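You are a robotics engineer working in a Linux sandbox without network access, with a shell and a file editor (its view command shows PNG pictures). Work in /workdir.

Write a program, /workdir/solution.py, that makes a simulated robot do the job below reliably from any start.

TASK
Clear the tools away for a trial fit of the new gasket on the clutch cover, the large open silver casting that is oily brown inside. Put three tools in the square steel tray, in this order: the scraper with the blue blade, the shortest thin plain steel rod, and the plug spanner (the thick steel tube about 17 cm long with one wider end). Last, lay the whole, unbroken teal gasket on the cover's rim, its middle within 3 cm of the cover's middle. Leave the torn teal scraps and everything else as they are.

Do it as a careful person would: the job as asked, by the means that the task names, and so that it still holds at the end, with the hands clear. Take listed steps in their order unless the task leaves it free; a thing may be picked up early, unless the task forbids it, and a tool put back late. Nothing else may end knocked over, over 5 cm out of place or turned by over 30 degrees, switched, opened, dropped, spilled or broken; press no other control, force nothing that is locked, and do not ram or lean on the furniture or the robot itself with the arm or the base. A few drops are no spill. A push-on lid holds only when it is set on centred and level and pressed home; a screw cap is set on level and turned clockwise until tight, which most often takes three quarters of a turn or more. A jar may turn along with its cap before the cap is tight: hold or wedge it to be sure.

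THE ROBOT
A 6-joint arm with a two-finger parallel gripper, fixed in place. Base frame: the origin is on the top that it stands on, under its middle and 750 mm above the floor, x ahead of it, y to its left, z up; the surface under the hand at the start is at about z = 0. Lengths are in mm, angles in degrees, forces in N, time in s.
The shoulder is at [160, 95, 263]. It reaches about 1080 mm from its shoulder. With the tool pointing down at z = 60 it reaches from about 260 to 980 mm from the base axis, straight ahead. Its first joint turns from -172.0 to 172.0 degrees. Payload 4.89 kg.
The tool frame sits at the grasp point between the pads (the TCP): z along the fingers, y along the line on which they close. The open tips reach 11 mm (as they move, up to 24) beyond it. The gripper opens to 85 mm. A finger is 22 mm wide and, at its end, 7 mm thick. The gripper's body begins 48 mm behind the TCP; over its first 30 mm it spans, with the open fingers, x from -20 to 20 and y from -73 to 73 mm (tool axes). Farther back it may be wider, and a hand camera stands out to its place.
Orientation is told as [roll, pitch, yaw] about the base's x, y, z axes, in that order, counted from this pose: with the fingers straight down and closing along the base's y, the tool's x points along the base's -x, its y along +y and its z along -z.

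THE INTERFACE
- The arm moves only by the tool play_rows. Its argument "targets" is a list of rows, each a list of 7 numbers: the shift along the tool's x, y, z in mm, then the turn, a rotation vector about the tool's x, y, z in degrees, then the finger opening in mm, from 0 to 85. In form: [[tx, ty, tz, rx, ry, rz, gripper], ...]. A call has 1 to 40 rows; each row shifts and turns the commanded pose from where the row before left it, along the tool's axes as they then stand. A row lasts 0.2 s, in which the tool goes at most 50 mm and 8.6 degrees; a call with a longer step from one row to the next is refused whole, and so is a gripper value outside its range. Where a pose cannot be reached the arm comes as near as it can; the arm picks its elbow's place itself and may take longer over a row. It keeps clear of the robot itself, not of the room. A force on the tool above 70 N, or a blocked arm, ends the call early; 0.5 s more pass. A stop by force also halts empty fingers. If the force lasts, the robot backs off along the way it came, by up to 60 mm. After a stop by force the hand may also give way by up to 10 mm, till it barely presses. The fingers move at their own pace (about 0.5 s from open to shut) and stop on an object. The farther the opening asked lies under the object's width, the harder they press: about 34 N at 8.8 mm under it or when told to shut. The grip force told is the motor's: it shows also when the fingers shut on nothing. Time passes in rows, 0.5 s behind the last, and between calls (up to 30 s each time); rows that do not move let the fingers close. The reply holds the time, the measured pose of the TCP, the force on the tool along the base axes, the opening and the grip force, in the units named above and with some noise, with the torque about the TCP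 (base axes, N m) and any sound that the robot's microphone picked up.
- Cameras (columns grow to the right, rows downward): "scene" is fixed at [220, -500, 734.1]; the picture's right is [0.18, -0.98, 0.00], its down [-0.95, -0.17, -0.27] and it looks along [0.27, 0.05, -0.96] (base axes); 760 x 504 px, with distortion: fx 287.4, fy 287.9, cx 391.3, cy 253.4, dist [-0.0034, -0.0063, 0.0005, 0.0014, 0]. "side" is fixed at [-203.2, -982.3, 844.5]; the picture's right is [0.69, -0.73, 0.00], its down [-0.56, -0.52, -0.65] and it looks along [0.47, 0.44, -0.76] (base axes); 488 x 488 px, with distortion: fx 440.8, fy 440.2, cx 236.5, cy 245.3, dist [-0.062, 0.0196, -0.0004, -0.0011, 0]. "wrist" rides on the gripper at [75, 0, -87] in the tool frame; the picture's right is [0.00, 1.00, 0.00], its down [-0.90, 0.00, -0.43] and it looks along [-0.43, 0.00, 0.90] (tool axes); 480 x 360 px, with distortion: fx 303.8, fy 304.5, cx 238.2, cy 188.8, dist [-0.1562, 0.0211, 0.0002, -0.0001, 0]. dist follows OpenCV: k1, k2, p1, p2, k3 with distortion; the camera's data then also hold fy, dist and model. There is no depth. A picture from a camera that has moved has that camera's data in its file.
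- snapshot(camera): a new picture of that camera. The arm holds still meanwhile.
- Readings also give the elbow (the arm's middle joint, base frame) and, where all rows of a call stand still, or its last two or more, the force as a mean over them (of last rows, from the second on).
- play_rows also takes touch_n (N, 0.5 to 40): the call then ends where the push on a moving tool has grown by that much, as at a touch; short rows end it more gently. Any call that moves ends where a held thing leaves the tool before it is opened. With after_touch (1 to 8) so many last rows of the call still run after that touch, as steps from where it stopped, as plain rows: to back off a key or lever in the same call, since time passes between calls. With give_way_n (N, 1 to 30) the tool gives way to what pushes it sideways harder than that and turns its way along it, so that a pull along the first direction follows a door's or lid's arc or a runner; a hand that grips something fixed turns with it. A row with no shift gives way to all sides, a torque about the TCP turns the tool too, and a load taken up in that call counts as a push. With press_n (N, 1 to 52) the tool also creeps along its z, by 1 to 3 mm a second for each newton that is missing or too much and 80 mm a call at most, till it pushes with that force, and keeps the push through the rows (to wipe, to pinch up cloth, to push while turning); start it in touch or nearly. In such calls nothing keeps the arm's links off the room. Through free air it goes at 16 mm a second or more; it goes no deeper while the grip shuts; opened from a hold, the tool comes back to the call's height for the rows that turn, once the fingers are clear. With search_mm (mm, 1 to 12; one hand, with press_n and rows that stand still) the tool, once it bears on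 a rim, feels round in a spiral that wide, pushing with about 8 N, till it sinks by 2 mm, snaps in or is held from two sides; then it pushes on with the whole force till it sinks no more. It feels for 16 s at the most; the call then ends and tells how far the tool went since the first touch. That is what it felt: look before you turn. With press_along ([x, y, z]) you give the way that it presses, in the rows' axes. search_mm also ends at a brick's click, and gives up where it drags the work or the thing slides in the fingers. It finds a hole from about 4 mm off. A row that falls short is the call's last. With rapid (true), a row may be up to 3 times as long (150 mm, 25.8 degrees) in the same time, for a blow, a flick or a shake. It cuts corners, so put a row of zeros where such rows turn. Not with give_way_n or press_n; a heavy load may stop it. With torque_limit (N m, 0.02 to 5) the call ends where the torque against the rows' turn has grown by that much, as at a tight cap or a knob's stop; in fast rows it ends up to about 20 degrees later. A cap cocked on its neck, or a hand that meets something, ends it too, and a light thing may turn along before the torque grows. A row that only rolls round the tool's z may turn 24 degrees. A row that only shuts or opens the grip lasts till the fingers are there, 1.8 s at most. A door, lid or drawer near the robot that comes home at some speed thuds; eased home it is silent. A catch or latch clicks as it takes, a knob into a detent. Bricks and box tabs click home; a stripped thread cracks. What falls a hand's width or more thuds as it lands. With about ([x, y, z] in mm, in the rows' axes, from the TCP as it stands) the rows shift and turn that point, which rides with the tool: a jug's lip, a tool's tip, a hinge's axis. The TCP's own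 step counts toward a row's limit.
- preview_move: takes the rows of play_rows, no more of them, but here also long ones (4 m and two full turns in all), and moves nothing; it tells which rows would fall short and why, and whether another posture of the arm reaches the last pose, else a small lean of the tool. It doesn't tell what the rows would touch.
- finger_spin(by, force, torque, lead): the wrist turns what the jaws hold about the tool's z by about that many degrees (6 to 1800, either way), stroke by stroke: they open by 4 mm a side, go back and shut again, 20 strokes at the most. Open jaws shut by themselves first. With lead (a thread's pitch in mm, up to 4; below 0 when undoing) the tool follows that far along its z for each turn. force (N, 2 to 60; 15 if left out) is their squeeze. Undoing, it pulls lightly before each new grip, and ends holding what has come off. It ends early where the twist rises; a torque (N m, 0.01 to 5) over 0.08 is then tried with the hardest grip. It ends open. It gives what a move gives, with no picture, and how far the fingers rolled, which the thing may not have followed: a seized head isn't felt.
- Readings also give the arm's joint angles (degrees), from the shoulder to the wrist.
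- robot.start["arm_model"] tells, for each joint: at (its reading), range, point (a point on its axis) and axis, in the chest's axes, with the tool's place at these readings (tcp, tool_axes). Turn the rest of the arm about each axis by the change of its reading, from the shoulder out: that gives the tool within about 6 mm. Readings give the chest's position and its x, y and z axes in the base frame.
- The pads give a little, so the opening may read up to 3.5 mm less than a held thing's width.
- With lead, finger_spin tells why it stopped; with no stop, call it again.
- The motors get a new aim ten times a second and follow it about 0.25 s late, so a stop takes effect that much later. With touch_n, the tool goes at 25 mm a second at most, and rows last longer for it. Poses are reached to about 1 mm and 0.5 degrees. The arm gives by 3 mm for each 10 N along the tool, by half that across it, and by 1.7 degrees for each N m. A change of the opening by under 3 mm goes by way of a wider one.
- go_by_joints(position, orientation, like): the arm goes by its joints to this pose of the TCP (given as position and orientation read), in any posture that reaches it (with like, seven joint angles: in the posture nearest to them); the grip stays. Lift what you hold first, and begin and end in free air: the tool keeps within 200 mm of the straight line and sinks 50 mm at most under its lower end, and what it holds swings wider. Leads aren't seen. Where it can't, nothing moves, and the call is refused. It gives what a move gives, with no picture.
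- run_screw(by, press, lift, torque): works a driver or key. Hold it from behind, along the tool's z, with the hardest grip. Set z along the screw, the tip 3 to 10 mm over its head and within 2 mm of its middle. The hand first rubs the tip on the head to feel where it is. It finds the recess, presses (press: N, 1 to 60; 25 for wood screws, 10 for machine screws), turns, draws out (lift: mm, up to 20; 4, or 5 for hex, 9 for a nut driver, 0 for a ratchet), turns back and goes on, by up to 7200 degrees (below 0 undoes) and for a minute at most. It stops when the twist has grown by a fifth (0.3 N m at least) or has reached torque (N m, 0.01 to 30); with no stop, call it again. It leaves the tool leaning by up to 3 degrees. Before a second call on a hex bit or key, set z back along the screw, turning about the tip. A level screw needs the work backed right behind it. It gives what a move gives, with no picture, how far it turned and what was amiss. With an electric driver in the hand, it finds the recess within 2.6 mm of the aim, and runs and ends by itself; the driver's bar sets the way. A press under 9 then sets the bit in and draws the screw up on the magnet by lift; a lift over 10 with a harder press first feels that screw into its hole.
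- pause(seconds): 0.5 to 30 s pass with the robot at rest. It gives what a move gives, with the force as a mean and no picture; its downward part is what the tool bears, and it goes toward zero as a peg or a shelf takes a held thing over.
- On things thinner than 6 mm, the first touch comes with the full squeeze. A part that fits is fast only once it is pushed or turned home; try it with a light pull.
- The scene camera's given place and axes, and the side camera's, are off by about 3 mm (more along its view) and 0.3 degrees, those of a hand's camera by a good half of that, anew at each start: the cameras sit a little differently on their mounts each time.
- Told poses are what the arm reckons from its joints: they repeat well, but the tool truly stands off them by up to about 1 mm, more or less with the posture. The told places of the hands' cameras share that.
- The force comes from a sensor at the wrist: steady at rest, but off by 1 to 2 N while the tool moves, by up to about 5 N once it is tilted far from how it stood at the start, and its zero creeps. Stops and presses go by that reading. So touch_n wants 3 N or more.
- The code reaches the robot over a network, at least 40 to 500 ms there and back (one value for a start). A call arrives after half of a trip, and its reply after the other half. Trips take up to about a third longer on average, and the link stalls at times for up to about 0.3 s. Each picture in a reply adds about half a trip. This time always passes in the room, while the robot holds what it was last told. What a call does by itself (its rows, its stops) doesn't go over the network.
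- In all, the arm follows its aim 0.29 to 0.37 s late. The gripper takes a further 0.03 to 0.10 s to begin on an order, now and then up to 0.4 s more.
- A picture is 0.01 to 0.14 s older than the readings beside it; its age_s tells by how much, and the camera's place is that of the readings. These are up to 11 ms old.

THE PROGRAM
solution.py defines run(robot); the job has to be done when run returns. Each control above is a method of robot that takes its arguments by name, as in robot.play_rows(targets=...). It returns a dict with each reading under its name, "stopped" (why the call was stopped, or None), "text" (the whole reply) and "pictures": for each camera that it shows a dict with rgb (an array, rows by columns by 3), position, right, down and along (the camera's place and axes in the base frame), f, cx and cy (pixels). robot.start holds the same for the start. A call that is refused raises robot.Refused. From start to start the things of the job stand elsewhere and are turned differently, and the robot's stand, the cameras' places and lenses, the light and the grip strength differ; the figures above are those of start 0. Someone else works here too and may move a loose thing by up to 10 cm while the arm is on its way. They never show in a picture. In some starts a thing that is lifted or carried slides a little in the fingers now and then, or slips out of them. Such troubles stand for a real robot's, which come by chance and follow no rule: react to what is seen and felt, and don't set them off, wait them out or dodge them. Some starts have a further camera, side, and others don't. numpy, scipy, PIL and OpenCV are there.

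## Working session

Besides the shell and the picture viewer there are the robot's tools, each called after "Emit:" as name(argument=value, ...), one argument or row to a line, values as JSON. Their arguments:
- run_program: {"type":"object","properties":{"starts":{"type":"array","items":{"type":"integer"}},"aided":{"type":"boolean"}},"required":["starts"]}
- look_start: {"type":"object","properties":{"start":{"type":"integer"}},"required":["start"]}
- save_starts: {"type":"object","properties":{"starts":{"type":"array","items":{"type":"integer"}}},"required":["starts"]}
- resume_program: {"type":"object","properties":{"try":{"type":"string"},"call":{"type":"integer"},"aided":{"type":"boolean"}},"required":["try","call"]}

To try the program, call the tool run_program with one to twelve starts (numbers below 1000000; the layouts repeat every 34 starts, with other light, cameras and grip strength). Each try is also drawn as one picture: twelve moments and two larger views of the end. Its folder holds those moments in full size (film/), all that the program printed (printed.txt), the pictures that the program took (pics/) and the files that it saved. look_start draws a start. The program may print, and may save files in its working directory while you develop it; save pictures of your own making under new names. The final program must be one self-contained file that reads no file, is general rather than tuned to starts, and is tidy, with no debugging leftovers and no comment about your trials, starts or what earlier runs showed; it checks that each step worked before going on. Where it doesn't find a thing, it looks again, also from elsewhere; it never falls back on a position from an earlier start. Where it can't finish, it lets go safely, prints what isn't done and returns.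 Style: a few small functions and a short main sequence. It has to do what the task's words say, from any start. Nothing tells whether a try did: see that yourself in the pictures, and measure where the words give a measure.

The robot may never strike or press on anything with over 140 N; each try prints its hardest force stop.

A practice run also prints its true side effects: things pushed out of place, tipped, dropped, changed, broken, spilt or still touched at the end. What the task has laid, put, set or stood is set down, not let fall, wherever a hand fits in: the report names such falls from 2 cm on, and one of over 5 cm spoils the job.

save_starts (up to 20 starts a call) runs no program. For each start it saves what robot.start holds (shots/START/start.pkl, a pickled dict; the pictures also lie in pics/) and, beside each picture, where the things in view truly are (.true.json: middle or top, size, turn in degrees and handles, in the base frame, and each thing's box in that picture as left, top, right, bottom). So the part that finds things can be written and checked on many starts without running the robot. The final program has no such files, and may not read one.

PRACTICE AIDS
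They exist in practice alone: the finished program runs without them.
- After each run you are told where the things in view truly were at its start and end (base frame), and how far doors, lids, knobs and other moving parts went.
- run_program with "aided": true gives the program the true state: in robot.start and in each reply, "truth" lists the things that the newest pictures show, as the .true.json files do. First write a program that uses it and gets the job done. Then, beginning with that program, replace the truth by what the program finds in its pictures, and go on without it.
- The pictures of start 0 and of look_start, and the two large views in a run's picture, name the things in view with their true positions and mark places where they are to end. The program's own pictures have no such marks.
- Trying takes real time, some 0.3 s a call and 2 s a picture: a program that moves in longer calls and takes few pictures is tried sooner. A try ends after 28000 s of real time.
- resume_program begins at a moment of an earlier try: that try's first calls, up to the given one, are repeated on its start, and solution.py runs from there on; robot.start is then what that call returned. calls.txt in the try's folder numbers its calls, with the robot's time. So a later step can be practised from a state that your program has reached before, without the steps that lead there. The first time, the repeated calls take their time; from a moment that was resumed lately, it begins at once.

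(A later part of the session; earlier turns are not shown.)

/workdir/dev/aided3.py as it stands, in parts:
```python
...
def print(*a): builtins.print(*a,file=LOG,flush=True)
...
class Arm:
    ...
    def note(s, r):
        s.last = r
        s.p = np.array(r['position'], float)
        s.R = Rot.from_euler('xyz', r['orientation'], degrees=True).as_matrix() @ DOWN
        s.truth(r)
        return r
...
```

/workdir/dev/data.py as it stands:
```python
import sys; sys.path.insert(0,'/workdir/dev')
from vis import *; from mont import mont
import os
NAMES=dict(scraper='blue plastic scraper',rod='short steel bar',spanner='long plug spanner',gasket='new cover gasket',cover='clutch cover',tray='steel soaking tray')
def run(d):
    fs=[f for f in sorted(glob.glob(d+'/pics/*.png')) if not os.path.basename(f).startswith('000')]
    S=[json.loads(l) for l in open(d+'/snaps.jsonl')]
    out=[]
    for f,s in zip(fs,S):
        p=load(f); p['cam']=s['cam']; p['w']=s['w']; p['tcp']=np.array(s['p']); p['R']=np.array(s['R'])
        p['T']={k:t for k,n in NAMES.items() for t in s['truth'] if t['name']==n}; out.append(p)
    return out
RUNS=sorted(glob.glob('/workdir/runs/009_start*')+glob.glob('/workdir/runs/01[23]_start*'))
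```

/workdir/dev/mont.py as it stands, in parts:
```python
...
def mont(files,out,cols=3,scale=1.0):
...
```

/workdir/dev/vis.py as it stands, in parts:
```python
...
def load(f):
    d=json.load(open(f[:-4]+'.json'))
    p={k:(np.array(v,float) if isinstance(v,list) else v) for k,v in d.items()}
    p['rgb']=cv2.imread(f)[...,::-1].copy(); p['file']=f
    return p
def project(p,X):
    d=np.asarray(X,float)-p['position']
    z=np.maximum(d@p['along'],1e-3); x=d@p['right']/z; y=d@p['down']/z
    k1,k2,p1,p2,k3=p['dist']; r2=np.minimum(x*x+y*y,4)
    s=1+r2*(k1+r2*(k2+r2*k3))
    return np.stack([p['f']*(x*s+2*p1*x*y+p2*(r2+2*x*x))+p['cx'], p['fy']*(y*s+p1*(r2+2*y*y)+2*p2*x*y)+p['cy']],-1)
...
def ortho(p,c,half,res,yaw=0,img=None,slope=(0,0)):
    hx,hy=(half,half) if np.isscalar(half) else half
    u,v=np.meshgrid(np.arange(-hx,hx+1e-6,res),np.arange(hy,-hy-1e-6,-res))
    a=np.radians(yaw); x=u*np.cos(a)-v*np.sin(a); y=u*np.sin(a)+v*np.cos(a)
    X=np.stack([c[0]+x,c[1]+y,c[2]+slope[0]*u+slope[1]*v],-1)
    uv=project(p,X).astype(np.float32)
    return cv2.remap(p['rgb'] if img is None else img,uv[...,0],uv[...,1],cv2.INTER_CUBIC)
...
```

View /workdir/view/a.png

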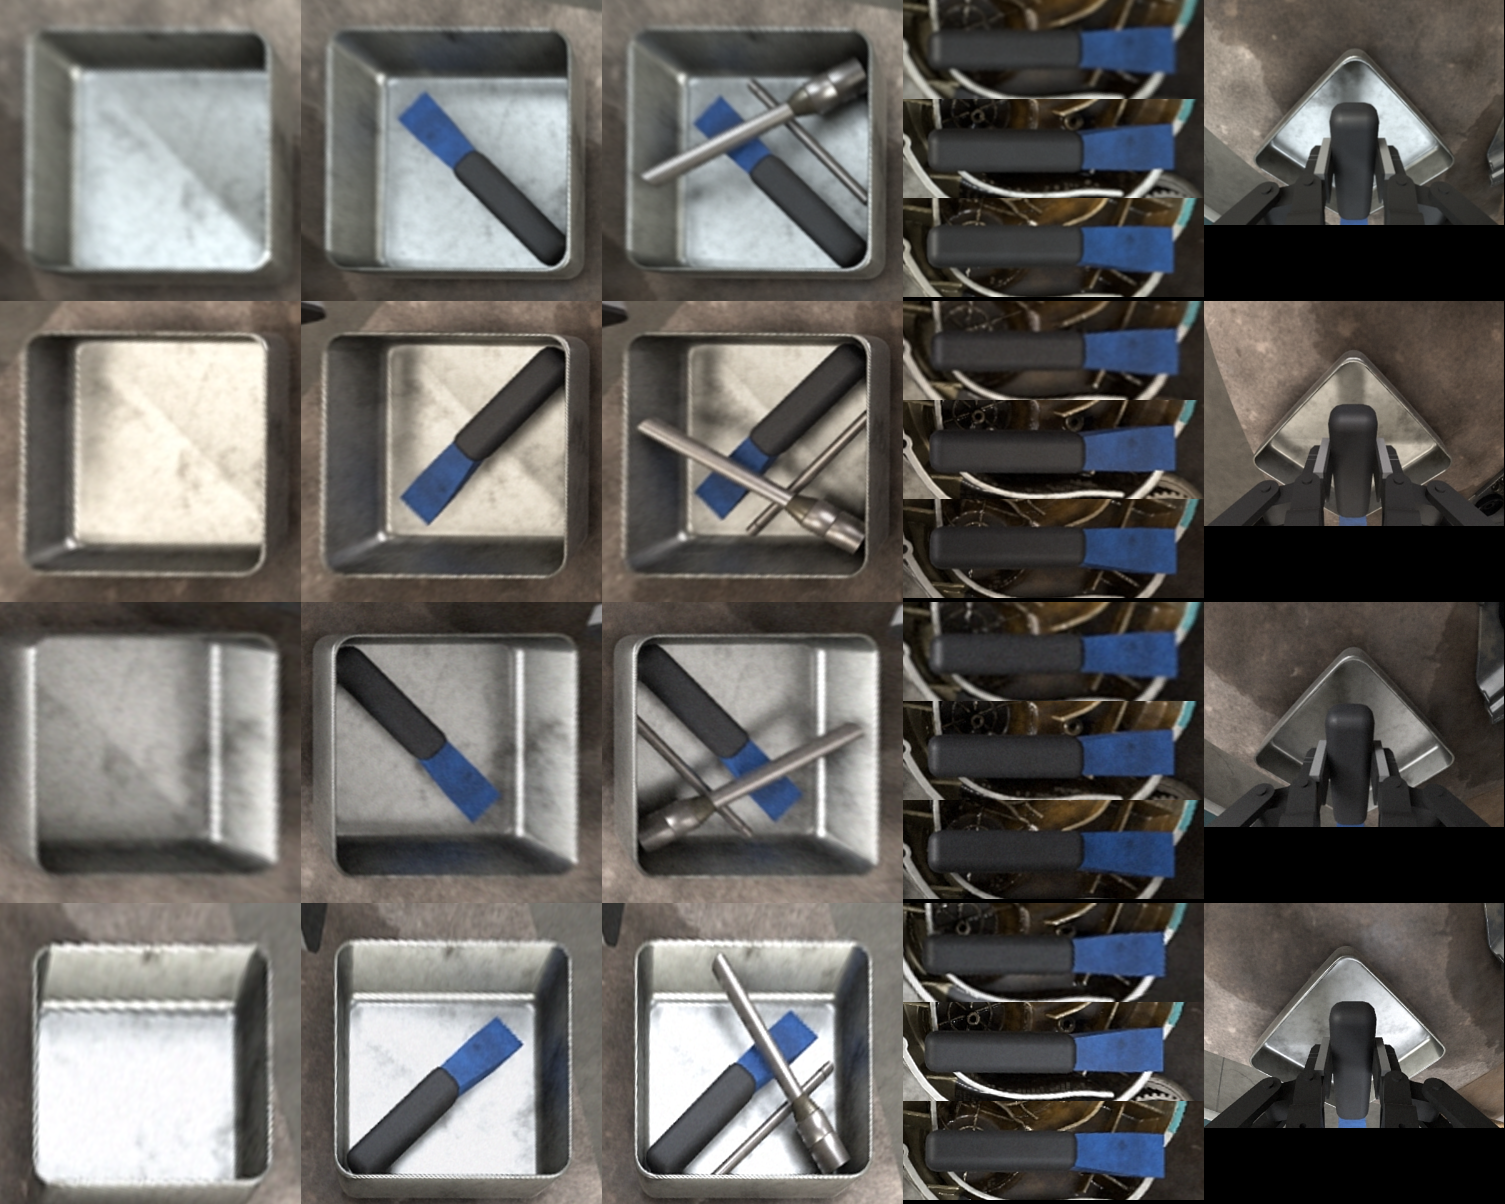

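```bash
cd /workdir; python3 - <<'E'
import sys; sys.path.insert(0,'dev')
from data import *
from collections import Counter
C={k:Counter() for k in NAMES}
for s in range(34):
    d=json.load(open(f'shots/{s}/pics/000_scene.true.json')); d=d if isinstance(d,list) else d['things']
    for k,n in NAMES.items():
        for t in d:
            if t['name']==n: C[k][tuple(t['size'])]+=1
print(C)
for d in RUNS[13:25:3]:
    r=run(d); print(d,r[5]['T']['scraper'],r[5]['f'],r[5]['dist'])
E
```

```text
{'scraper': Counter({(178.0, 32.0, 22.0): 34}), 'rod': Counter({(122.0, 71.0, 10.0): 34}), 'spanner': Counter({(34.0, 175.0, 21.0): 34}), 'gasket': Counter({(272.0, 281.0, 1.0): 34}), 'cover': Counter({(280.0, 305.0, 63.0): 34}), 'tray': Counter({(170.0, 170.0, 40.0): 34})}
/workdir/runs/013_start17 {'name': 'blue plastic scraper', 'centre': [451.0, -229.0, 73.0], 'size': [178.0, 32.0, 22.0], 'yaw': -45.0, 'tilt': 0, 'foot_top_z': [62.0, 84.0]} 303.8 [-1.562e-01  2.110e-02  2.000e-04 -1.000e-04  0.000e+00]
/workdir/runs/013_start20 {'name': 'blue plastic scraper', 'centre': [451.0, -229.0, 73.0], 'size': [178.0, 32.0, 22.0], 'yaw': -45.0, 'tilt': 0, 'foot_top_z': [62.0, 84.0]} 303.8 [-1.562e-01  2.110e-02  2.000e-04 -1.000e-04  0.000e+00]
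/workdir/runs/013_start24 {'name': 'blue plastic scraper', 'centre': [451.0, -229.0, 73.0], 'size': [178.0, 32.0, 22.0], 'yaw': -45.0, 'tilt': 0, 'foot_top_z': [62.0, 84.0]} 303.8 [-1.562e-01  2.110e-02  2.000e-04 -1.000e-04  0.000e+00]
/workdir/runs/013_start27 {'name': 'blue plastic scraper', 'centre': [415.0, -265.0, 73.0], 'size': [178.0, 32.0, 22.0], 'yaw': -45.0, 'tilt': 0, 'foot_top_z': [62.0, 84.0]} 303.8 [-1.562e-01  2.110e-02  2.000e-04 -1.000e-04  0.000e+00]
```

```bash
cd /workdir; python3 - <<'E'
import numpy as np,cv2
d=np.load('dev/gasket.npz'); Q=d['Q']*[1.0075,1]
ap=cv2.approxPolyDP(Q.astype(np.float32)[:,None],0.6,True)[:,0]
area=np.sum(ap[:,0]*np.roll(ap[:,1],-1)-ap[:,1]*np.roll(ap[:,0],-1))/2
print(len(ap),area,[tuple(int(round(x)) for x in q) for q in ap]); print([tuple(int(round(x)) for x in q) for q in d['lugs']*[1.0075,1]])
E
cat > dev/see.py <<'E'
import cv2
import numpy as np
from scipy import fft
from scipy.optimize import minimize
from scipy.spatial.transform import Rotation

UP = np.array([0.0, 0.0, 1.0])

def turn(axis, degrees):
    return Rotation.from_rotvec(np.radians(degrees) * np.asarray(axis, float)).as_matrix()
def flat(degrees):
    return np.array([np.cos(np.radians(degrees)), np.sin(np.radians(degrees)), 0.0])
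def heading(v):
    return np.degrees(np.arctan2(v[1], v[0]))

BRIGHT, STEEL, TEAL, BLUE = (.3, .4, .3), (0, 0, 1), (-3, 1.5, 1.5), (-1, -1, 2)

def edge(corners, colour, weight=1.0, signed=True, step=6.0):
    """Probes along a path that has the thing on its left. A row: place, outward normal, colour, weight, signed."""
    corners = np.array([(*c, 0)[:3] for c in corners], float)
    run = np.r_[0, np.cumsum(np.linalg.norm(np.diff(corners, axis=0), axis=1))]
    stops = np.linspace(0, run[-1], int(np.ceil(run[-1] / step)) + 1)
    path = np.stack([np.interp(stops, run, c) for c in corners.T], 1)
    normal = np.cross(np.diff(path, axis=0), UP)
    normal /= np.linalg.norm(normal, axis=1)[:, None]
    return np.c_[(path[1:] + path[:-1]) / 2, normal, np.tile([*colour, weight, signed], (len(normal), 1))]

def sides(profile, colour, **how):
    """Both flanks of a long thing, from (along, half width[, height]) stations."""
    right = [(s, -w, *z) for s, w, *z in profile]
    return np.r_[edge(right, colour, **how), edge(profile[::-1], colour, **how)]

def band(loop, half, colour, **how):
    mid = edge(loop + loop[:1], colour, **how)
    outer, inner = mid.copy(), mid.copy()
    outer[:, :3] += half * mid[:, 3:6]
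    inner[:, :3] -= half * mid[:, 3:6]
    inner[:, 3:6] *= -1
    return np.r_[outer, inner]

def arc(x, y, radius, first, last):
    return [tuple((x, y) + radius * flat(a)[:2]) for a in np.linspace(first, last, 9)]

RING = [tuple(q) for q in np.load('/workdir/dev/gasket.npz')['P'] * [1.0075, 1]]
LUGS = [tuple(q) for q in np.load('/workdir/dev/gasket.npz')['lugs'] * [1.0075, 1]]

def ring(colour, step):
    probes = band(RING, 3.1, colour, step=step)
    lugs = np.concatenate([edge(arc(x, y, 7, 0, 360), colour, step=4) for x, y in LUGS])
    off_lugs = np.linalg.norm(probes[:, None, :2] - LUGS, axis=2).min(1) > 8
    off_band = np.array([abs(cv2.pointPolygonTest(np.float32(RING), tuple(p), True)) > 4.5 for p in lugs[:, :2]])
    return np.r_[probes[off_lugs], lugs[off_band]]

def square(half, radius):
    return sum((arc(*(half - radius) * 2 ** .5 * flat(a + 45)[:2], radius, a, a + 90) for a in (0, 90, 180, 270)), [])

class Shape:
    def __init__(self, name, heights, free, probes, span=360):
        self.name, self.heights, self.free, self.span = name, heights, free, span
        self.probes = np.concatenate(probes)

SH = dict(
    gasket=Shape('gasket', (10, 40), 'xyzrpw', [ring(TEAL, 6)]),
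    cover=Shape('cover', (62.5,), 'xyw', [ring(BRIGHT, 6)]),
    tray=Shape('tray', (39.5,), 'xyw', [edge(square(83, 15) + square(83, 15)[:1], BRIGHT, signed=False, step=5),
                                      band(square(83, 15), 1.3, BRIGHT, step=5, weight=.5)], 90),
    scraper=Shape('scraper', (12, 70), 'xyzw', [
        sides([(21, 12, 0), (87, 16, -9)], BLUE, step=4), edge([(87, -16, -10), (87, 16, -10)], BLUE, step=3),
        edge([(19, 11, 8), (19, -11, 8)], BLUE, step=3),
        sides([(-84, 13.5), (14, 13.5)], STEEL, signed=False, weight=.7), edge([(-89, 9), (-89, -9)], STEEL, signed=False, step=3)]),
    rod=Shape('rod', (15,), 'xyzw', [
        sides([(-66, 4.7), (66, 4.7)], STEEL, step=4),
        edge([(70, -4), (70, 4)], STEEL, step=3, signed=False), edge([(-70, 4), (-70, -4)], STEEL, step=3, signed=False),
        sides([(74, 4.7), (94, 4.7)], STEEL, step=4, weight=-2), sides([(-94, 4.7), (-74, 4.7)], STEEL, step=4, weight=-2)], 180),
    spanner=Shape('spanner', (10,), 'xyzw', [
        sides([(-85, 10), (-43, 10.3)], BRIGHT, step=3), sides([(-42, 10), (-25, 5.5)], BRIGHT, step=3, signed=False),
        sides([(-22, 5.2), (85, 5.2)], BRIGHT, step=5),
        edge([(87, -4), (87, 4)], BRIGHT, step=2), edge([(-87, 8), (-87, -8)], BRIGHT, step=3),
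        sides([(91, 5.2), (106, 5.2)], BRIGHT, step=5, weight=-2)]),
)

class View:
    def __init__(self, picture, opening=None):
        self.picture, self.opening = picture, opening
        self.eye = np.array(picture['position'], float)
        self.axes = np.array([picture['right'], picture['down'], picture['along']], float)
        rgb = np.float32(picture['rgb'])
        self.image = np.log(rgb + .15 * rgb.mean() + 3)

    def pixels(self, points):
        pic = self.picture
        x, y, z = np.moveaxis((points - self.eye) @ self.axes.T, -1, 0)
        x, y = x / np.maximum(z, 1), y / np.maximum(z, 1)
        k1, k2, p1, p2, k3 = pic['dist']
        r2 = x * x + y * y
        gain = 1 + r2 * (k1 + r2 * (k2 + r2 * k3))
        u = pic['f'] * (x * gain + 2 * p1 * x * y + p2 * (r2 + 2 * x * x)) + pic['cx']
        v = pic['fy'] * (y * gain + 2 * p2 * x * y + p1 * (r2 + 2 * y * y)) + pic['cy']
        seen = (r2 < 2.5) & (u > 2) & (v > 2) & (u < self.image.shape[1] - 3) & (v < self.image.shape[0] - 3)
        if self.opening is not None:
            seen &= (y < (.12 if self.opening > 70 else .06)) | (np.abs(x) < self.opening / 290)
        return np.float32(u), np.float32(v), seen

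    def blurred(self, near, mm):
        return cv2.GaussianBlur(self.image, (0, 0), max(.3, mm * self.picture['f'] / np.linalg.norm(near - self.eye)))

SOFT = .12

def votes(view, image, probes, centre, axes, reach):
    place, normal = centre + probes[:, :3] @ axes.T, probes[:, 3:6] @ axes.T
    tangent = np.cross(axes[:, 2], normal)
    u, v, seen = view.pixels(place + reach * np.array([-normal, normal, -tangent, tangent]))
    value = (cv2.remap(image, u, v, cv2.INTER_LINEAR) * probes[:, 6:9]).sum(-1)
    across, along = value[0] - value[1], value[2] - value[3]
    power = across ** 2 + along ** 2 + SOFT ** 2
    return np.where(probes[:, 10], across / np.sqrt(power), (across ** 2 - along ** 2) / power), seen.all(0)

def score(shape, views, images, centre, axes, reach):
    total, count, weight = 0, 0, shape.probes[:, 9]
    for view, image in zip(views, images):
        vote, seen = votes(view, image, shape.probes, centre, axes, reach)
        total += (vote * weight)[seen].sum()
        count += weight[seen & (weight > 0)].sum()
    return total / max(count, .5 * weight[weight > 0].sum())

def refine(shape, views, centre, axes, free=None, reaches=(3, 1.5)):
    slots = ['xyzrpw'.index(c) for c in free or shape.free]
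    size = np.abs(shape.probes[:, :2]).max()
    def moved(x):
        d = np.zeros(6)
        d[slots] = x
        return centre + d[:3], axes @ Rotation.from_rotvec(d[3:] / size).as_matrix()
    for reach in reaches:
        images = [view.blurred(centre, .5 * reach) for view in views]
        first = np.r_[np.zeros((1, len(slots))), reach * np.eye(len(slots))]
        best = minimize(lambda x: -score(shape, views, images, *moved(x), reach), first[0], method='Nelder-Mead',
                        options=dict(initial_simplex=first, xatol=.1, fatol=1e-3))
        centre, axes = moved(best.x)
    return -best.fun, centre, axes

def sweep(shape, view, middle, half, height, cell=2.0, keep=3):
    n = fft.next_fast_len(int(2 * half / cell))
    ticks = (np.arange(n) - n // 2) * cell
    grid = np.stack([*np.meshgrid(ticks + middle[0], ticks + middle[1]), np.full((n, n), height)], -1)
    u, v, seen = view.pixels(grid)
    top = cv2.GaussianBlur(cv2.remap(view.image, u, v, cv2.INTER_LINEAR), (0, 0), .7)
    seen = cv2.erode(np.uint8(seen), np.ones((3, 3)))
    groups = []
    for kind in np.unique(shape.probes[:, [6, 7, 8, 10]], axis=0):
        gy, gx = np.gradient(top @ np.float32(kind[:3]))
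        field = -2 * (gx + 1j * gy) * seen
        power = 1 if kind[3] else 2
        field = (field / np.sqrt(np.abs(field) ** 2 + SOFT ** 2)) ** power
        groups.append((fft.fft2(np.complex64(field)), power, shape.probes[(shape.probes[:, [6, 7, 8, 10]] == kind).all(1)]))
    best, best_yaw = np.full((n, n), -1e9, np.float32), np.zeros((n, n))
    for yaw in np.arange(0, shape.span, 2.5):
        spin, spectrum = np.exp(1j * np.radians(yaw)), 0
        for field, power, probes in groups:
            place = (probes[:, 0] + 1j * probes[:, 1]) * spin / cell
            kernel = np.zeros((n, n), np.complex64)
            np.add.at(kernel, (np.rint(place.imag).astype(int), np.rint(place.real).astype(int)),
                      probes[:, 9] * ((probes[:, 3] + 1j * probes[:, 4]) * spin) ** power)
            spectrum = spectrum + field * fft.fft2(kernel).conj()
        match = fft.ifft2(spectrum).real
        best_yaw[match > best] = yaw
        best = np.maximum(best, match)
    found = []
    for _ in range(keep):
        at = np.unravel_index(best.argmax(), best.shape)
        found.append((best[at] / shape.probes[:, 9].clip(0).sum(), grid[at], turn(UP, best_yaw[at])))
        best[np.linalg.norm(grid - grid[at], axis=-1) < 25] = -1e9
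    return found
E
cat > dev/t1.py <<'E'
import sys,time; sys.path.insert(0,'/workdir/dev')
from data import *; import see; from see import *
OFF=dict(scraper=0,rod=28.3,spanner=-95.5,gasket=0,cover=0,tray=0)
def truth(p,k):
    t=p['T'][k]; c=np.array(t['centre']); A=turn(UP,t['yaw']+OFF[k])
    if k=='gasket': A=A@turn([0,1,0],-t['tilt'])
    if k=='cover': c=c+A@[5.5,11,0]; c[2]=62.5
    if k=='tray': c[2]=39.5
    return c,A
def err(k,c,A,c0,A0):
    sp=SH[k].span; return np.r_[A0.T@(c-c0),(heading(A[:,0])-heading(A0[:,0])+sp/2)%sp-sp/2]
V=lambda p:View(p,p['w'] if p['cam']=='wrist' else None)
if __name__=='__main__':
    R=[run(d) for d in RUNS if not d.endswith(('start23','009_start8'))]
    for k,idx in dict(scraper=(5,6),rod=(15,16),spanner=(25,26),tray=(13,),cover=(35,36),gasket=(37,38)).items():
        if sys.argv[1:] and k not in sys.argv[1:]: continue
        E=[]; t0=time.time()
        for r in R:
            c0,A0=truth(r[idx[0]],k)
            s,c,A=refine(SH[k],[V(r[i]) for i in idx],c0+[2,-2,0],turn(UP,1)@A0)
            E.append([s,*err(k,c,A,c0,A0)])
        E=np.array(E); np.set_printoptions(precision=2,suppress=True,linewidth=200)
        print(k,'%.2fs'%((time.time()-t0)/len(R)),'mean',E.mean(0),'sd',E.std(0),'min',E.min(0),'max',E.max(0))
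E
python3 dev/t1.py
```

```text
48 50546.668 [(89, 118), (79, 123), (67, 124), (6, 120), (-5, 118), (-16, 114), (-42, 102), (-55, 95), (-59, 94), (-74, 95), (-101, 101), (-111, 103), (-118, 102), (-123, 99), (-126, 90), (-130, 71), (-131, 53), (-130, 47), (-123, 35), (-120, 24), (-117, -19), (-113, -44), (-105, -66), (-96, -85), (-83, -102), (-70, -114), (-53, -122), (-35, -128), (-17, -130), (3, -128), (30, -124), (48, -118), (56, -113), (64, -108), (71, -102), (76, -95), (82, -85), (89, -64), (96, -52), (99, -45), (111, 3), (117, 19), (127, 43), (130, 53), (128, 64), (122, 77), (100, 108), (95, 114)]
[(66, 131), (1, 127), (-89, 97), (126, 68), (-116, 15), (109, -2), (-106, -70), (82, -72), (37, -122), (-27, -133)]
scraper 0.04s mean [ 0.79  1.14 -1.    2.21 -0.07] sd [0.01 1.99 1.37 1.91 0.31] min [ 0.75 -3.79 -3.43 -2.16 -0.48] max [0.83 5.23 1.07 5.07 0.76]
rod 0.05s mean [ 0.72  5.5  -0.47  6.52  0.43] sd [0.04 2.63 1.75 4.38 1.64] min [ 0.63 -0.16 -4.91 -0.62 -3.  ] max [ 0.79 10.38  2.15 17.66  2.86]
spanner 0.05s mean [ 1.    0.21 -3.87  1.2  -1.19] sd [0.02 1.85 1.43 2.37 0.18] min [ 0.97 -3.29 -7.01 -3.55 -1.58] max [ 1.04  4.05 -1.7   4.74 -0.88]
tray 0.02s mean [ 0.55 -0.28  0.38  0.    0.25] sd [0.09 1.82 1.86 0.   0.41] min [ 0.36 -3.78 -3.36  0.   -0.44] max [0.7  3.73 5.2  0.   1.01]
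cover 0.04s mean [ 0.73 -1.37  0.38  0.    0.28] sd [0.13 1.73 1.15 0.   0.36] min [ 0.45 -4.47 -1.38  0.   -0.33] max [0.92 1.44 2.64 0.   1.71]
gasket 0.08s mean [ 0.95 -0.44  0.02  5.07 -0.01] sd [0.01 1.53 1.44 2.01 0.14] min [ 0.94 -2.74 -2.68  0.71 -0.36] max [0.97 2.33 3.61 7.89 0.22]
```

```bash
cd /workdir; python3 - <<'E'
import sys; sys.path.insert(0,'dev')
from data import *
ims=[]
for d in RUNS[13:25:3]:
    r=run(d)
    for i in (3,41):
        p=r[i]; w=p['w']; im=p['rgb'][...,::-1]
        x0=40 if w>50 else 165; y0=200; S=3
        im=cv2.resize(im[y0:y0+150,x0:x0+150],None,fx=S,fy=S,interpolation=cv2.INTER_CUBIC)
        tip=11 if w>50 else 24.4
        for x in (11,-11):
          for y in (w/2,w/2+7):
            for z in (tip,tip-37.5):
                uv=(project(p,p['tcp']+p['R']@[x,-y,z])-[x0,y0]+.5)*S-.5
                cv2.circle(im,tuple(int(round(q)) for q in uv),2,(0,0,255) if x>0 else (0,255,0),-1)
        ims.append(im)
mont(ims,'view/a.png',4,1)
E
```

```text
(no output)
```

View /workdir/view/a.png

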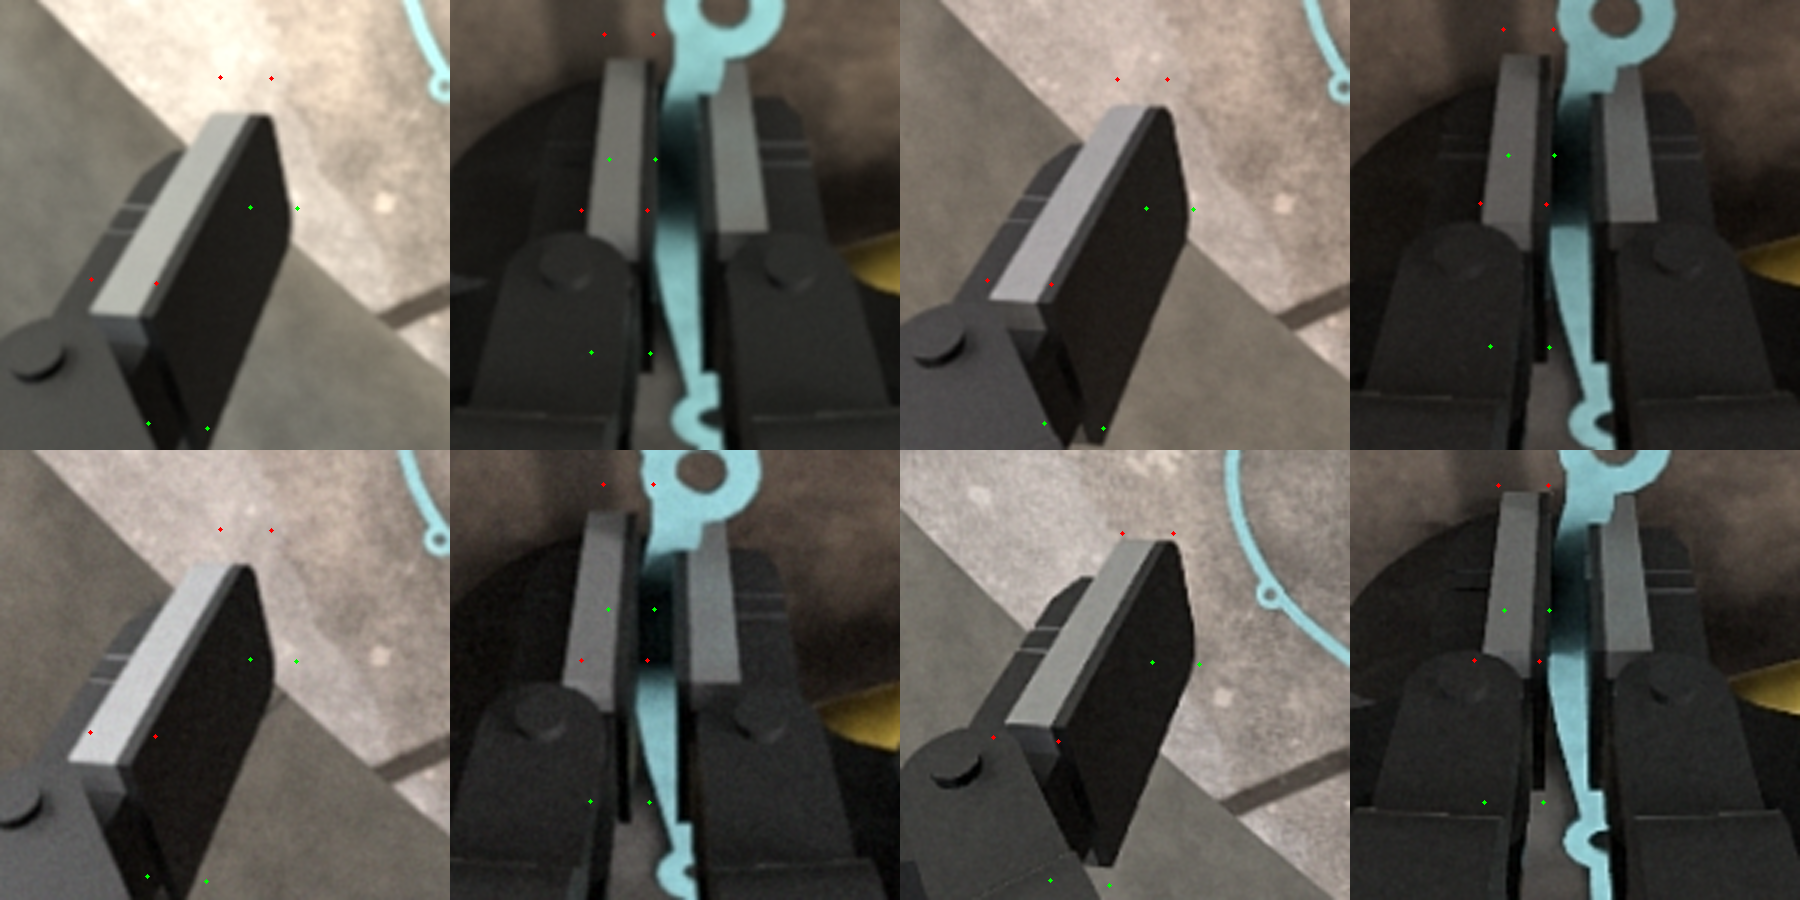

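```bash
cd /workdir; cat >> dev/see.py <<'E'

def strip(y0, y1):
    return np.r_[edge([(-4, y1), (-28, y1), (-28, y0), (-4, y0)], BRIGHT, step=1.5), edge([(9, y0), (9, y1)], BRIGHT, step=1, signed=False)]
PADS = Shape('pads', (), 'xyz', [strip(44.3, 49.8), strip(-49.8, -44.3)])

def camera_error(views, poses):
    """Tool-frame shift of the wrist camera from its told place, from where the open pads appear."""
    shifts = []
    for view, (p, R) in zip(views, poses):
        centre, axes = p + 11 * R[:, 0], R[:, [2, 1, 0]]
        whole = View(view.picture)
        tries = [refine(PADS, [whole], centre + R @ [x, y, 0], axes, reaches=(2, 1, .5)) for x in (-3, 0, 3) for y in (-3, 0, 3)]
        s, c, _ = max(tries, key=lambda t: t[0])
        shifts.append([*(R.T @ (centre - c)), s])
    return np.array(shifts)
E
cat > dev/t2.py <<'E'
from t1 import *
np.set_printoptions(precision=2,suppress=True,linewidth=200)
import pickle
out={}
for d in RUNS:
    r=run(d); S=camera_error([V(p) for p in r[:4]],[(p['tcp'],p['R']) for p in r[:4]])
    out[d]=np.median(S,0)[:3]; print(d[-12:],np.median(S,0),S.std(0),(r[0]['R'].T@(r[0]['position']-r[0]['tcp'])))
print(np.mean(list(out.values()),0),np.std(list(out.values()),0)); pickle.dump(out,open('/workdir/dev/cal.pkl','wb'))
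E
cd dev; python3 t2.py
```

```text
/009_start10 [-0.59  0.9   0.66  0.84] [0.3  0.17 0.67 0.01] [ 75.83  -0.08 -88.27]
/009_start11 [-0.27  0.01  0.99  0.87] [0.12 0.28 0.22 0.01] [ 74.22  -0.8  -88.55]
/009_start12 [ 0.54 -0.24  0.73  0.84] [0.1  0.13 0.6  0.03] [ 75.68  -0.38 -88.6 ]
/009_start13 [ 3.33 -0.59  0.01  0.85] [0.3  0.5  0.73 0.01] [ 74.46  -0.75 -88.52]
/009_start14 [ 3.34  0.36 -4.23  0.86] [0.17 0.43 0.46 0.01] [ 74.97  -0.86 -88.55]
/009_start16 [-1.77 -1.32  0.26  0.83] [0.1  0.35 0.22 0.01] [ 75.14  -0.36 -87.88]
s/009_start2 [ 2.13  2.74 -0.02  0.84] [0.28 0.38 0.29 0.02] [ 75.28  -0.93 -88.26]
/009_start23 [ 2.26  0.15 -2.32  0.86] [0.14 0.19 0.24 0.02] [ 74.57  -0.19 -88.29]
s/009_start6 [-1.15 -0.53  2.88  0.85] [0.34 0.35 0.88 0.01] [ 75.28   0.28 -88.26]
s/009_start7 [1.88 1.56 3.53 0.87] [0.5  0.24 0.7  0.02] [ 75.8   -1.03 -88.17]
s/009_start8 [-1.7   0.51  0.93  0.86] [0.42 0.25 0.3  0.01] [ 74.89   0.51 -88.44]
s/009_start9 [-0.68 -1.42 -2.04  0.85] [0.04 0.24 0.38 0.03] [ 74.76  -0.23 -88.05]
/012_start15 [-1.28 -0.93  0.37  0.83] [0.38 0.27 0.62 0.02] [ 75.56  -0.46 -88.02]
/013_start17 [ 1.36 -0.8   2.    0.86] [0.24 0.25 0.48 0.01] [ 74.77  -0.5  -88.22]
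/013_start18 [-2.27 -1.8   2.66  0.87] [0.22 0.29 0.66 0.02] [ 75.78   0.71 -88.31]
/013_start19 [ 0.72 -0.54 -0.82  0.83] [0.31 0.46 0.71 0.02] [ 74.47  -0.98 -88.37]
/013_start20 [ 1.59 -0.27  0.95  0.85] [0.41 0.24 0.5  0.02] [ 74.7    0.21 -88.66]
/013_start21 [-1.4   0.35 -0.43  0.83] [0.22 0.14 0.2  0.01] [ 75.89  -1.18 -88.37]
/013_start22 [ 0.78  1.73 -0.21  0.84] [0.56 0.44 0.75 0.02] [ 74.84  -0.56 -88.13]
/013_start24 [1.87 2.08 2.08 0.87] [0.3  0.28 0.52 0.02] [ 75.26  -1.11 -88.36]
/013_start25 [3.1  2.5  0.43 0.82] [0.35 0.41 0.74 0.03] [ 75.25  -1.73 -88.36]
/013_start26 [ 1.82  1.42 -0.82  0.83] [0.23 0.15 0.38 0.02] [ 74.94  -0.91 -88.43]
/013_start27 [ 1.26  0.62 -3.11  0.83] [0.24 0.17 0.58 0.02] [ 75.63  -0.3  -88.12]
/013_start28 [-1.97  0.72  1.3   0.84] [0.33 0.12 0.7  0.02] [ 76.4   -0.34 -87.98]
/013_start29 [ 3.35 -1.26 -4.02  0.86] [0.13 0.06 0.92 0.02] [ 75.33  -0.73 -87.94]
[0.65 0.24 0.07] [1.8  1.22 1.97]
```

```bash
cd /workdir; python3 - <<'E'
import pickle,numpy as np
from scipy.spatial.transform import Rotation as Rot
np.set_printoptions(precision=2,suppress=True,linewidth=200)
for s in range(0,34,4):
    d=pickle.load(open(f'shots/{s}/start.pkl','rb')); R=Rot.from_euler('xyz',d['orientation'],degrees=True).as_matrix()@np.diag([-1,1,-1.]); w=d['pictures']['wrist']
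    print(s,d['position'],d['orientation'],R.T@(np.array(w['position'])-d['position']),R.T@w['along'],R.T@w['right'],d['gripper_width'],w['f'],w['cx'],w['cy'])
E
python3 - <<'E'
import sys; sys.path.insert(0,'/workdir/dev')
from data import *
r=run(RUNS[14]); np.set_printoptions(precision=1,suppress=True,linewidth=200)
print([ (i,(p['R'].T@(p['position']-p['tcp']))) for i,p in enumerate(r[:14]) if p['cam']=='wrist'])
E
```

```text
0 [431.7, -195.4, 268.9] [0.0, 0.1, 0.1] [ 75.26  -0.87 -88.57] [-0.43  0.    0.9 ] [-0.  1. -0.] 85.3 303.8 238.2 188.8
4 [297.2, -456.3, 306.2] [0.0, 0.0, 0.0] [ 74.4   0.2 -88.2] [-0.43  0.    0.9 ] [ 0.  1. -0.] 85.1 303.8 238.2 188.8
8 [475.8, -354.3, 322.6] [-0.1, 0.0, 0.0] [ 74.6    0.55 -87.8 ] [-0.43  0.    0.9 ] [ 0.  1. -0.] 85.2 303.8 238.2 188.8
12 [83.1, -452.6, 350.0] [-0.1, 0.0, 0.0] [ 75.8    0.15 -88.4 ] [-0.43  0.    0.9 ] [ 0.  1. -0.] 85.2 303.8 238.2 188.8
16 [138.3, -462.1, 348.6] [0.0, 0.0, 0.0] [ 74.5   0.3 -88.2] [-0.43 -0.    0.9 ] [-0.  1.  0.] 85.1 303.8 238.2 188.8
20 [581.8, -16.4, 263.0] [0.0, -0.1, 0.0] [ 74.35  -0.3  -88.73] [-0.43 -0.    0.9 ] [-0.  1.  0.] 85.3 303.8 238.2 188.8
24 [217.5, -397.9, 266.7] [0.0, 0.0, 0.0] [ 75.1  -0.4 -88.6] [-0.43  0.    0.9 ] [ 0.  1. -0.] 85.3 303.8 238.2 188.8
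28 [362.8, -418.8, 358.0] [0.0, 0.0, 0.1] [ 75.9   -0.07 -88.4 ] [-0.43  0.    0.9 ] [-0.  1. -0.] 85.1 303.8 238.2 188.8
32 [471.0, -54.2, 287.5] [0.0, 0.1, 0.0] [ 75.35  -0.5  -88.47] [-0.43 -0.    0.9 ] [-0.  1.  0.] 85.2 303.8 238.2 188.8
[(0, array([ 75.8,   0.7, -88.3])), (1, array([ 75.7,   0.5, -88.3])), (2, array([ 75.4,   0.2, -88.4])), (3, array([ 75.7,  -0.1, -88.1])), (5, array([ 75.5,   0.4, -88.4])), (6, array([ 75.7,   0.2, -88.3])), (7, array([ 75.7,   0.4, -88.5])), (8, array([ 75.6,   0.4, -88.8])), (9, array([ 75.7,  -0. , -88.7])), (10, array([ 76.1,  -0. , -88.7])), (11, array([ 75.3,  -0.2, -88.7])), (12, array([ 75.8,  -0.3, -88.6])), (13, array([ 75.3,  -0.2, -89.2]))]
```

```bash
cd /workdir/dev; python3 - <<'E'
s=open('see.py').read()
s=s.replace("* [1.0075, 1]]","* [1.0075*1.014, 1.014]]")
open('see.py','w').write(s)
s=open('t1.py').read()
s=s.replace("if __name__","""import pickle; CAL=pickle.load(open('/workdir/dev/cal.pkl','rb'))
def crun(d):
    r=run(d)
    for p in r:
        if p['cam']=='wrist': p['position']=p['position']+p['R']@CAL[d]
    return r
if __name__""").replace("R=[run(d)","R=[crun(d)")
open('t1.py','w').write(s)
E
python3 t1.py
```

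```text
scraper 0.04s mean [ 0.79  0.63 -0.67  2.   -0.12] sd [0.01 0.93 0.57 0.67 0.18] min [ 0.76 -1.47 -2.45  0.71 -0.42] max [0.83 2.65 0.26 3.4  0.42]
rod 0.04s mean [ 0.72  6.57 -0.21  5.69  0.55] sd [0.04 2.62 1.22 3.2  1.57] min [ 0.64  1.36 -2.47  1.6  -2.88] max [ 0.8  10.99  1.59 12.5   1.98]
spanner 0.04s mean [ 1.   -0.48 -3.72  1.3  -1.11] sd [0.02 1.09 0.81 1.19 0.19] min [ 0.97 -2.42 -5.27 -0.97 -1.54] max [ 1.04  1.32 -2.5   3.19 -0.8 ]
tray 0.02s mean [ 0.58 -0.02  0.27  0.    0.1 ] sd [0.06 1.08 1.28 0.   0.39] min [ 0.44 -2.01 -3.33  0.   -0.54] max [0.7  1.78 1.96 0.   1.04]
cover 0.04s mean [ 0.92 -1.47  0.87  0.    0.12] sd [0.02 1.06 0.87 0.   0.18] min [ 0.88 -3.58 -0.88  0.   -0.36] max [0.95 1.05 3.26 0.   0.4 ]
gasket 0.09s mean [ 0.96 -0.36  0.1   0.21  0.01] sd [0.   0.77 0.8  0.59 0.14] min [ 0.95 -1.94 -1.4  -0.79 -0.35] max [0.96 1.21 2.06 1.51 0.24]
```

```bash
cd /workdir/dev; cat > t3.py <<'E'
from t1 import *
ims=[]
for d in RUNS[13:25:3]:
    r=crun(d)
    for i in (15,16,17,20,23):
        c,A=truth(r[i],'rod')
        if i==23:
            # direction in tray from hand pose before release
            h=heading(-r[22]['R'][:,0]); A=turn(UP,h)
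        ims.append(grid(ortho(r[i],c,(90,24),0.4,heading(A[:,0])),(90,24),0.4,10))
mont([ims[j*5+i] for i in range(5) for j in range(4)],'../view/a.png',4,1)
E
python3 t3.py
```

```text
(no output)
```

View /workdir/view/a.png

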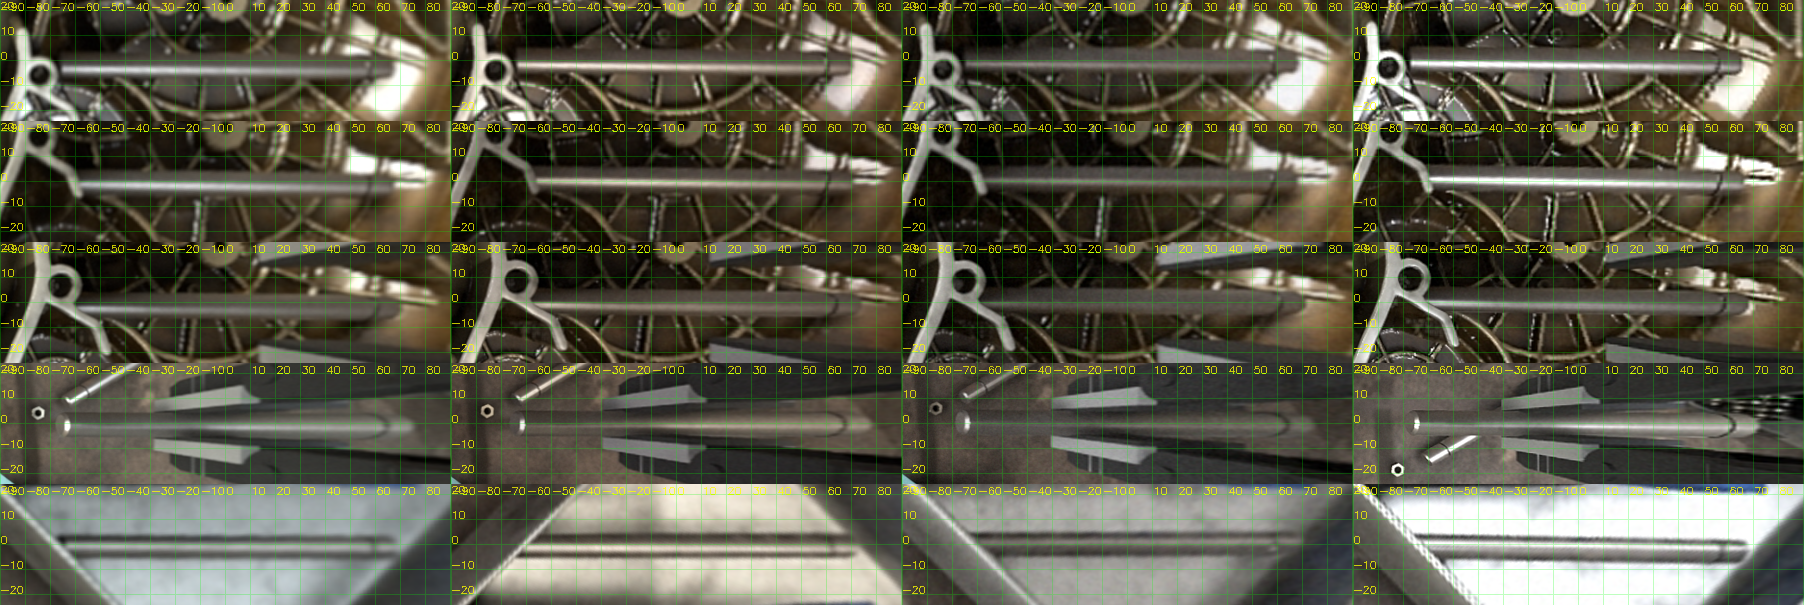

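```bash
cd /workdir/dev; cat > t4.py <<'E'
from t1 import *
np.set_printoptions(precision=2,suppress=True,linewidth=200)
R=[crun(d) for d in RUNS if not d.endswith(('start23','009_start8'))]
def rod(cols,signed=True,ends=1,L=67):
    P=[]
    for c in cols:
        P+=[sides([(-63, 4.7), (55, 4.7)], c, step=4,signed=signed),
        edge([(L, -3), (L, 3)], c, step=2, signed=False,weight=ends), edge([(-L, 3), (L*-1, -3)], c, step=2, signed=False,weight=ends),
        sides([(72, 4.7), (92, 4.7)], c, step=4, weight=-1,signed=signed), sides([(-92, 4.7), (-72, 4.7)], c, step=4, weight=-1,signed=signed)]
    return Shape('rod',(15,),'xyzw',P,180)
CH=(-2,0,2)
for name,sh in dict(steel=rod([STEEL]),chroma=rod([CH]),both=rod([STEEL,CH]),mix=rod([(-1.2,0,1.8)]),uns=rod([STEEL],False)).items():
  for soft,reaches in ((.12,(3,1.5)),(.05,(3,1.5,1))):
    see.SOFT=soft; E=[]
    for r in R:
        c0,A0=truth(r[15],'rod')
        s,c,A=refine(sh,[V(r[i]) for i in (15,16)],c0+[2,-2,0],turn(UP,1)@A0,reaches=reaches)
        E.append([s,*err('rod',c,A,c0,A0)])
    E=np.array(E); print(name,soft,'mean',E.mean(0),'sd',E.std(0),'min',E.min(0),'max',E.max(0))
E
python3 t4.py
```

```text
steel 0.12 mean [0.71 2.81 0.24 1.11 0.69] sd [0.03 1.59 0.76 1.27 1.41] min [ 0.66 -0.78 -1.29 -0.85 -2.9 ] max [0.77 5.43 1.73 4.31 1.79]
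steel 0.05 mean [0.7  2.64 0.25 1.22 1.1 ] sd [0.05 1.6  0.73 0.96 1.18] min [ 0.56 -0.73 -1.04 -0.1  -2.57] max [0.77 4.89 1.55 2.98 2.61]
chroma 0.12 mean [0.75 5.86 0.01 3.54 1.03] sd [0.02 1.92 0.94 1.59 0.9 ] min [ 0.69  3.03 -3.02  1.33 -1.3 ] max [ 0.78 11.19  1.43  9.53  1.7 ]
chroma 0.05 mean [ 0.75  4.95 -0.04  3.15  0.91] sd [0.03 2.   0.76 1.69 0.94] min [ 0.67  0.72 -1.68  0.87 -1.48] max [0.8  8.42 1.13 8.33 1.82]
both 0.12 mean [ 0.71  4.41 -0.02  2.55  0.85] sd [0.03 1.72 0.75 1.32 1.22] min [ 0.67  2.1  -1.95  0.48 -1.87] max [0.76 7.68 1.35 5.43 1.69]
both 0.05 mean [0.71 4.28 0.08 1.92 0.9 ] sd [0.03 1.78 0.55 1.09 1.25] min [ 0.65  0.44 -1.12 -0.08 -2.41] max [0.76 7.97 1.12 3.68 2.32]
mix 0.12 mean [ 0.74  3.56 -0.04  1.75  0.69] sd [0.03 1.43 0.62 1.16 1.47] min [ 0.69  0.3  -1.42 -1.14 -2.84] max [0.79 7.06 0.85 3.52 1.84]
mix 0.05 mean [0.74 3.86 0.09 1.86 1.07] sd [0.03 1.   0.58 0.77 1.05] min [ 0.69  1.5  -1.14  0.67 -2.66] max [0.8  5.99 1.13 3.19 1.79]
uns 0.12 mean [ 0.83  2.42  0.1   0.82 -0.54] sd [0.02 0.95 0.77 0.95 0.23] min [ 0.78 -0.58 -1.21 -0.71 -1.07] max [ 0.87  3.81  2.08  3.13 -0.1 ]
uns 0.05 mean [ 0.85  2.14  0.16  1.16 -0.52] sd [0.03 1.28 0.71 0.87 0.27] min [ 0.8   0.03 -1.02 -0.33 -1.1 ] max [ 0.91  5.46  2.03  3.09 -0.06]
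```

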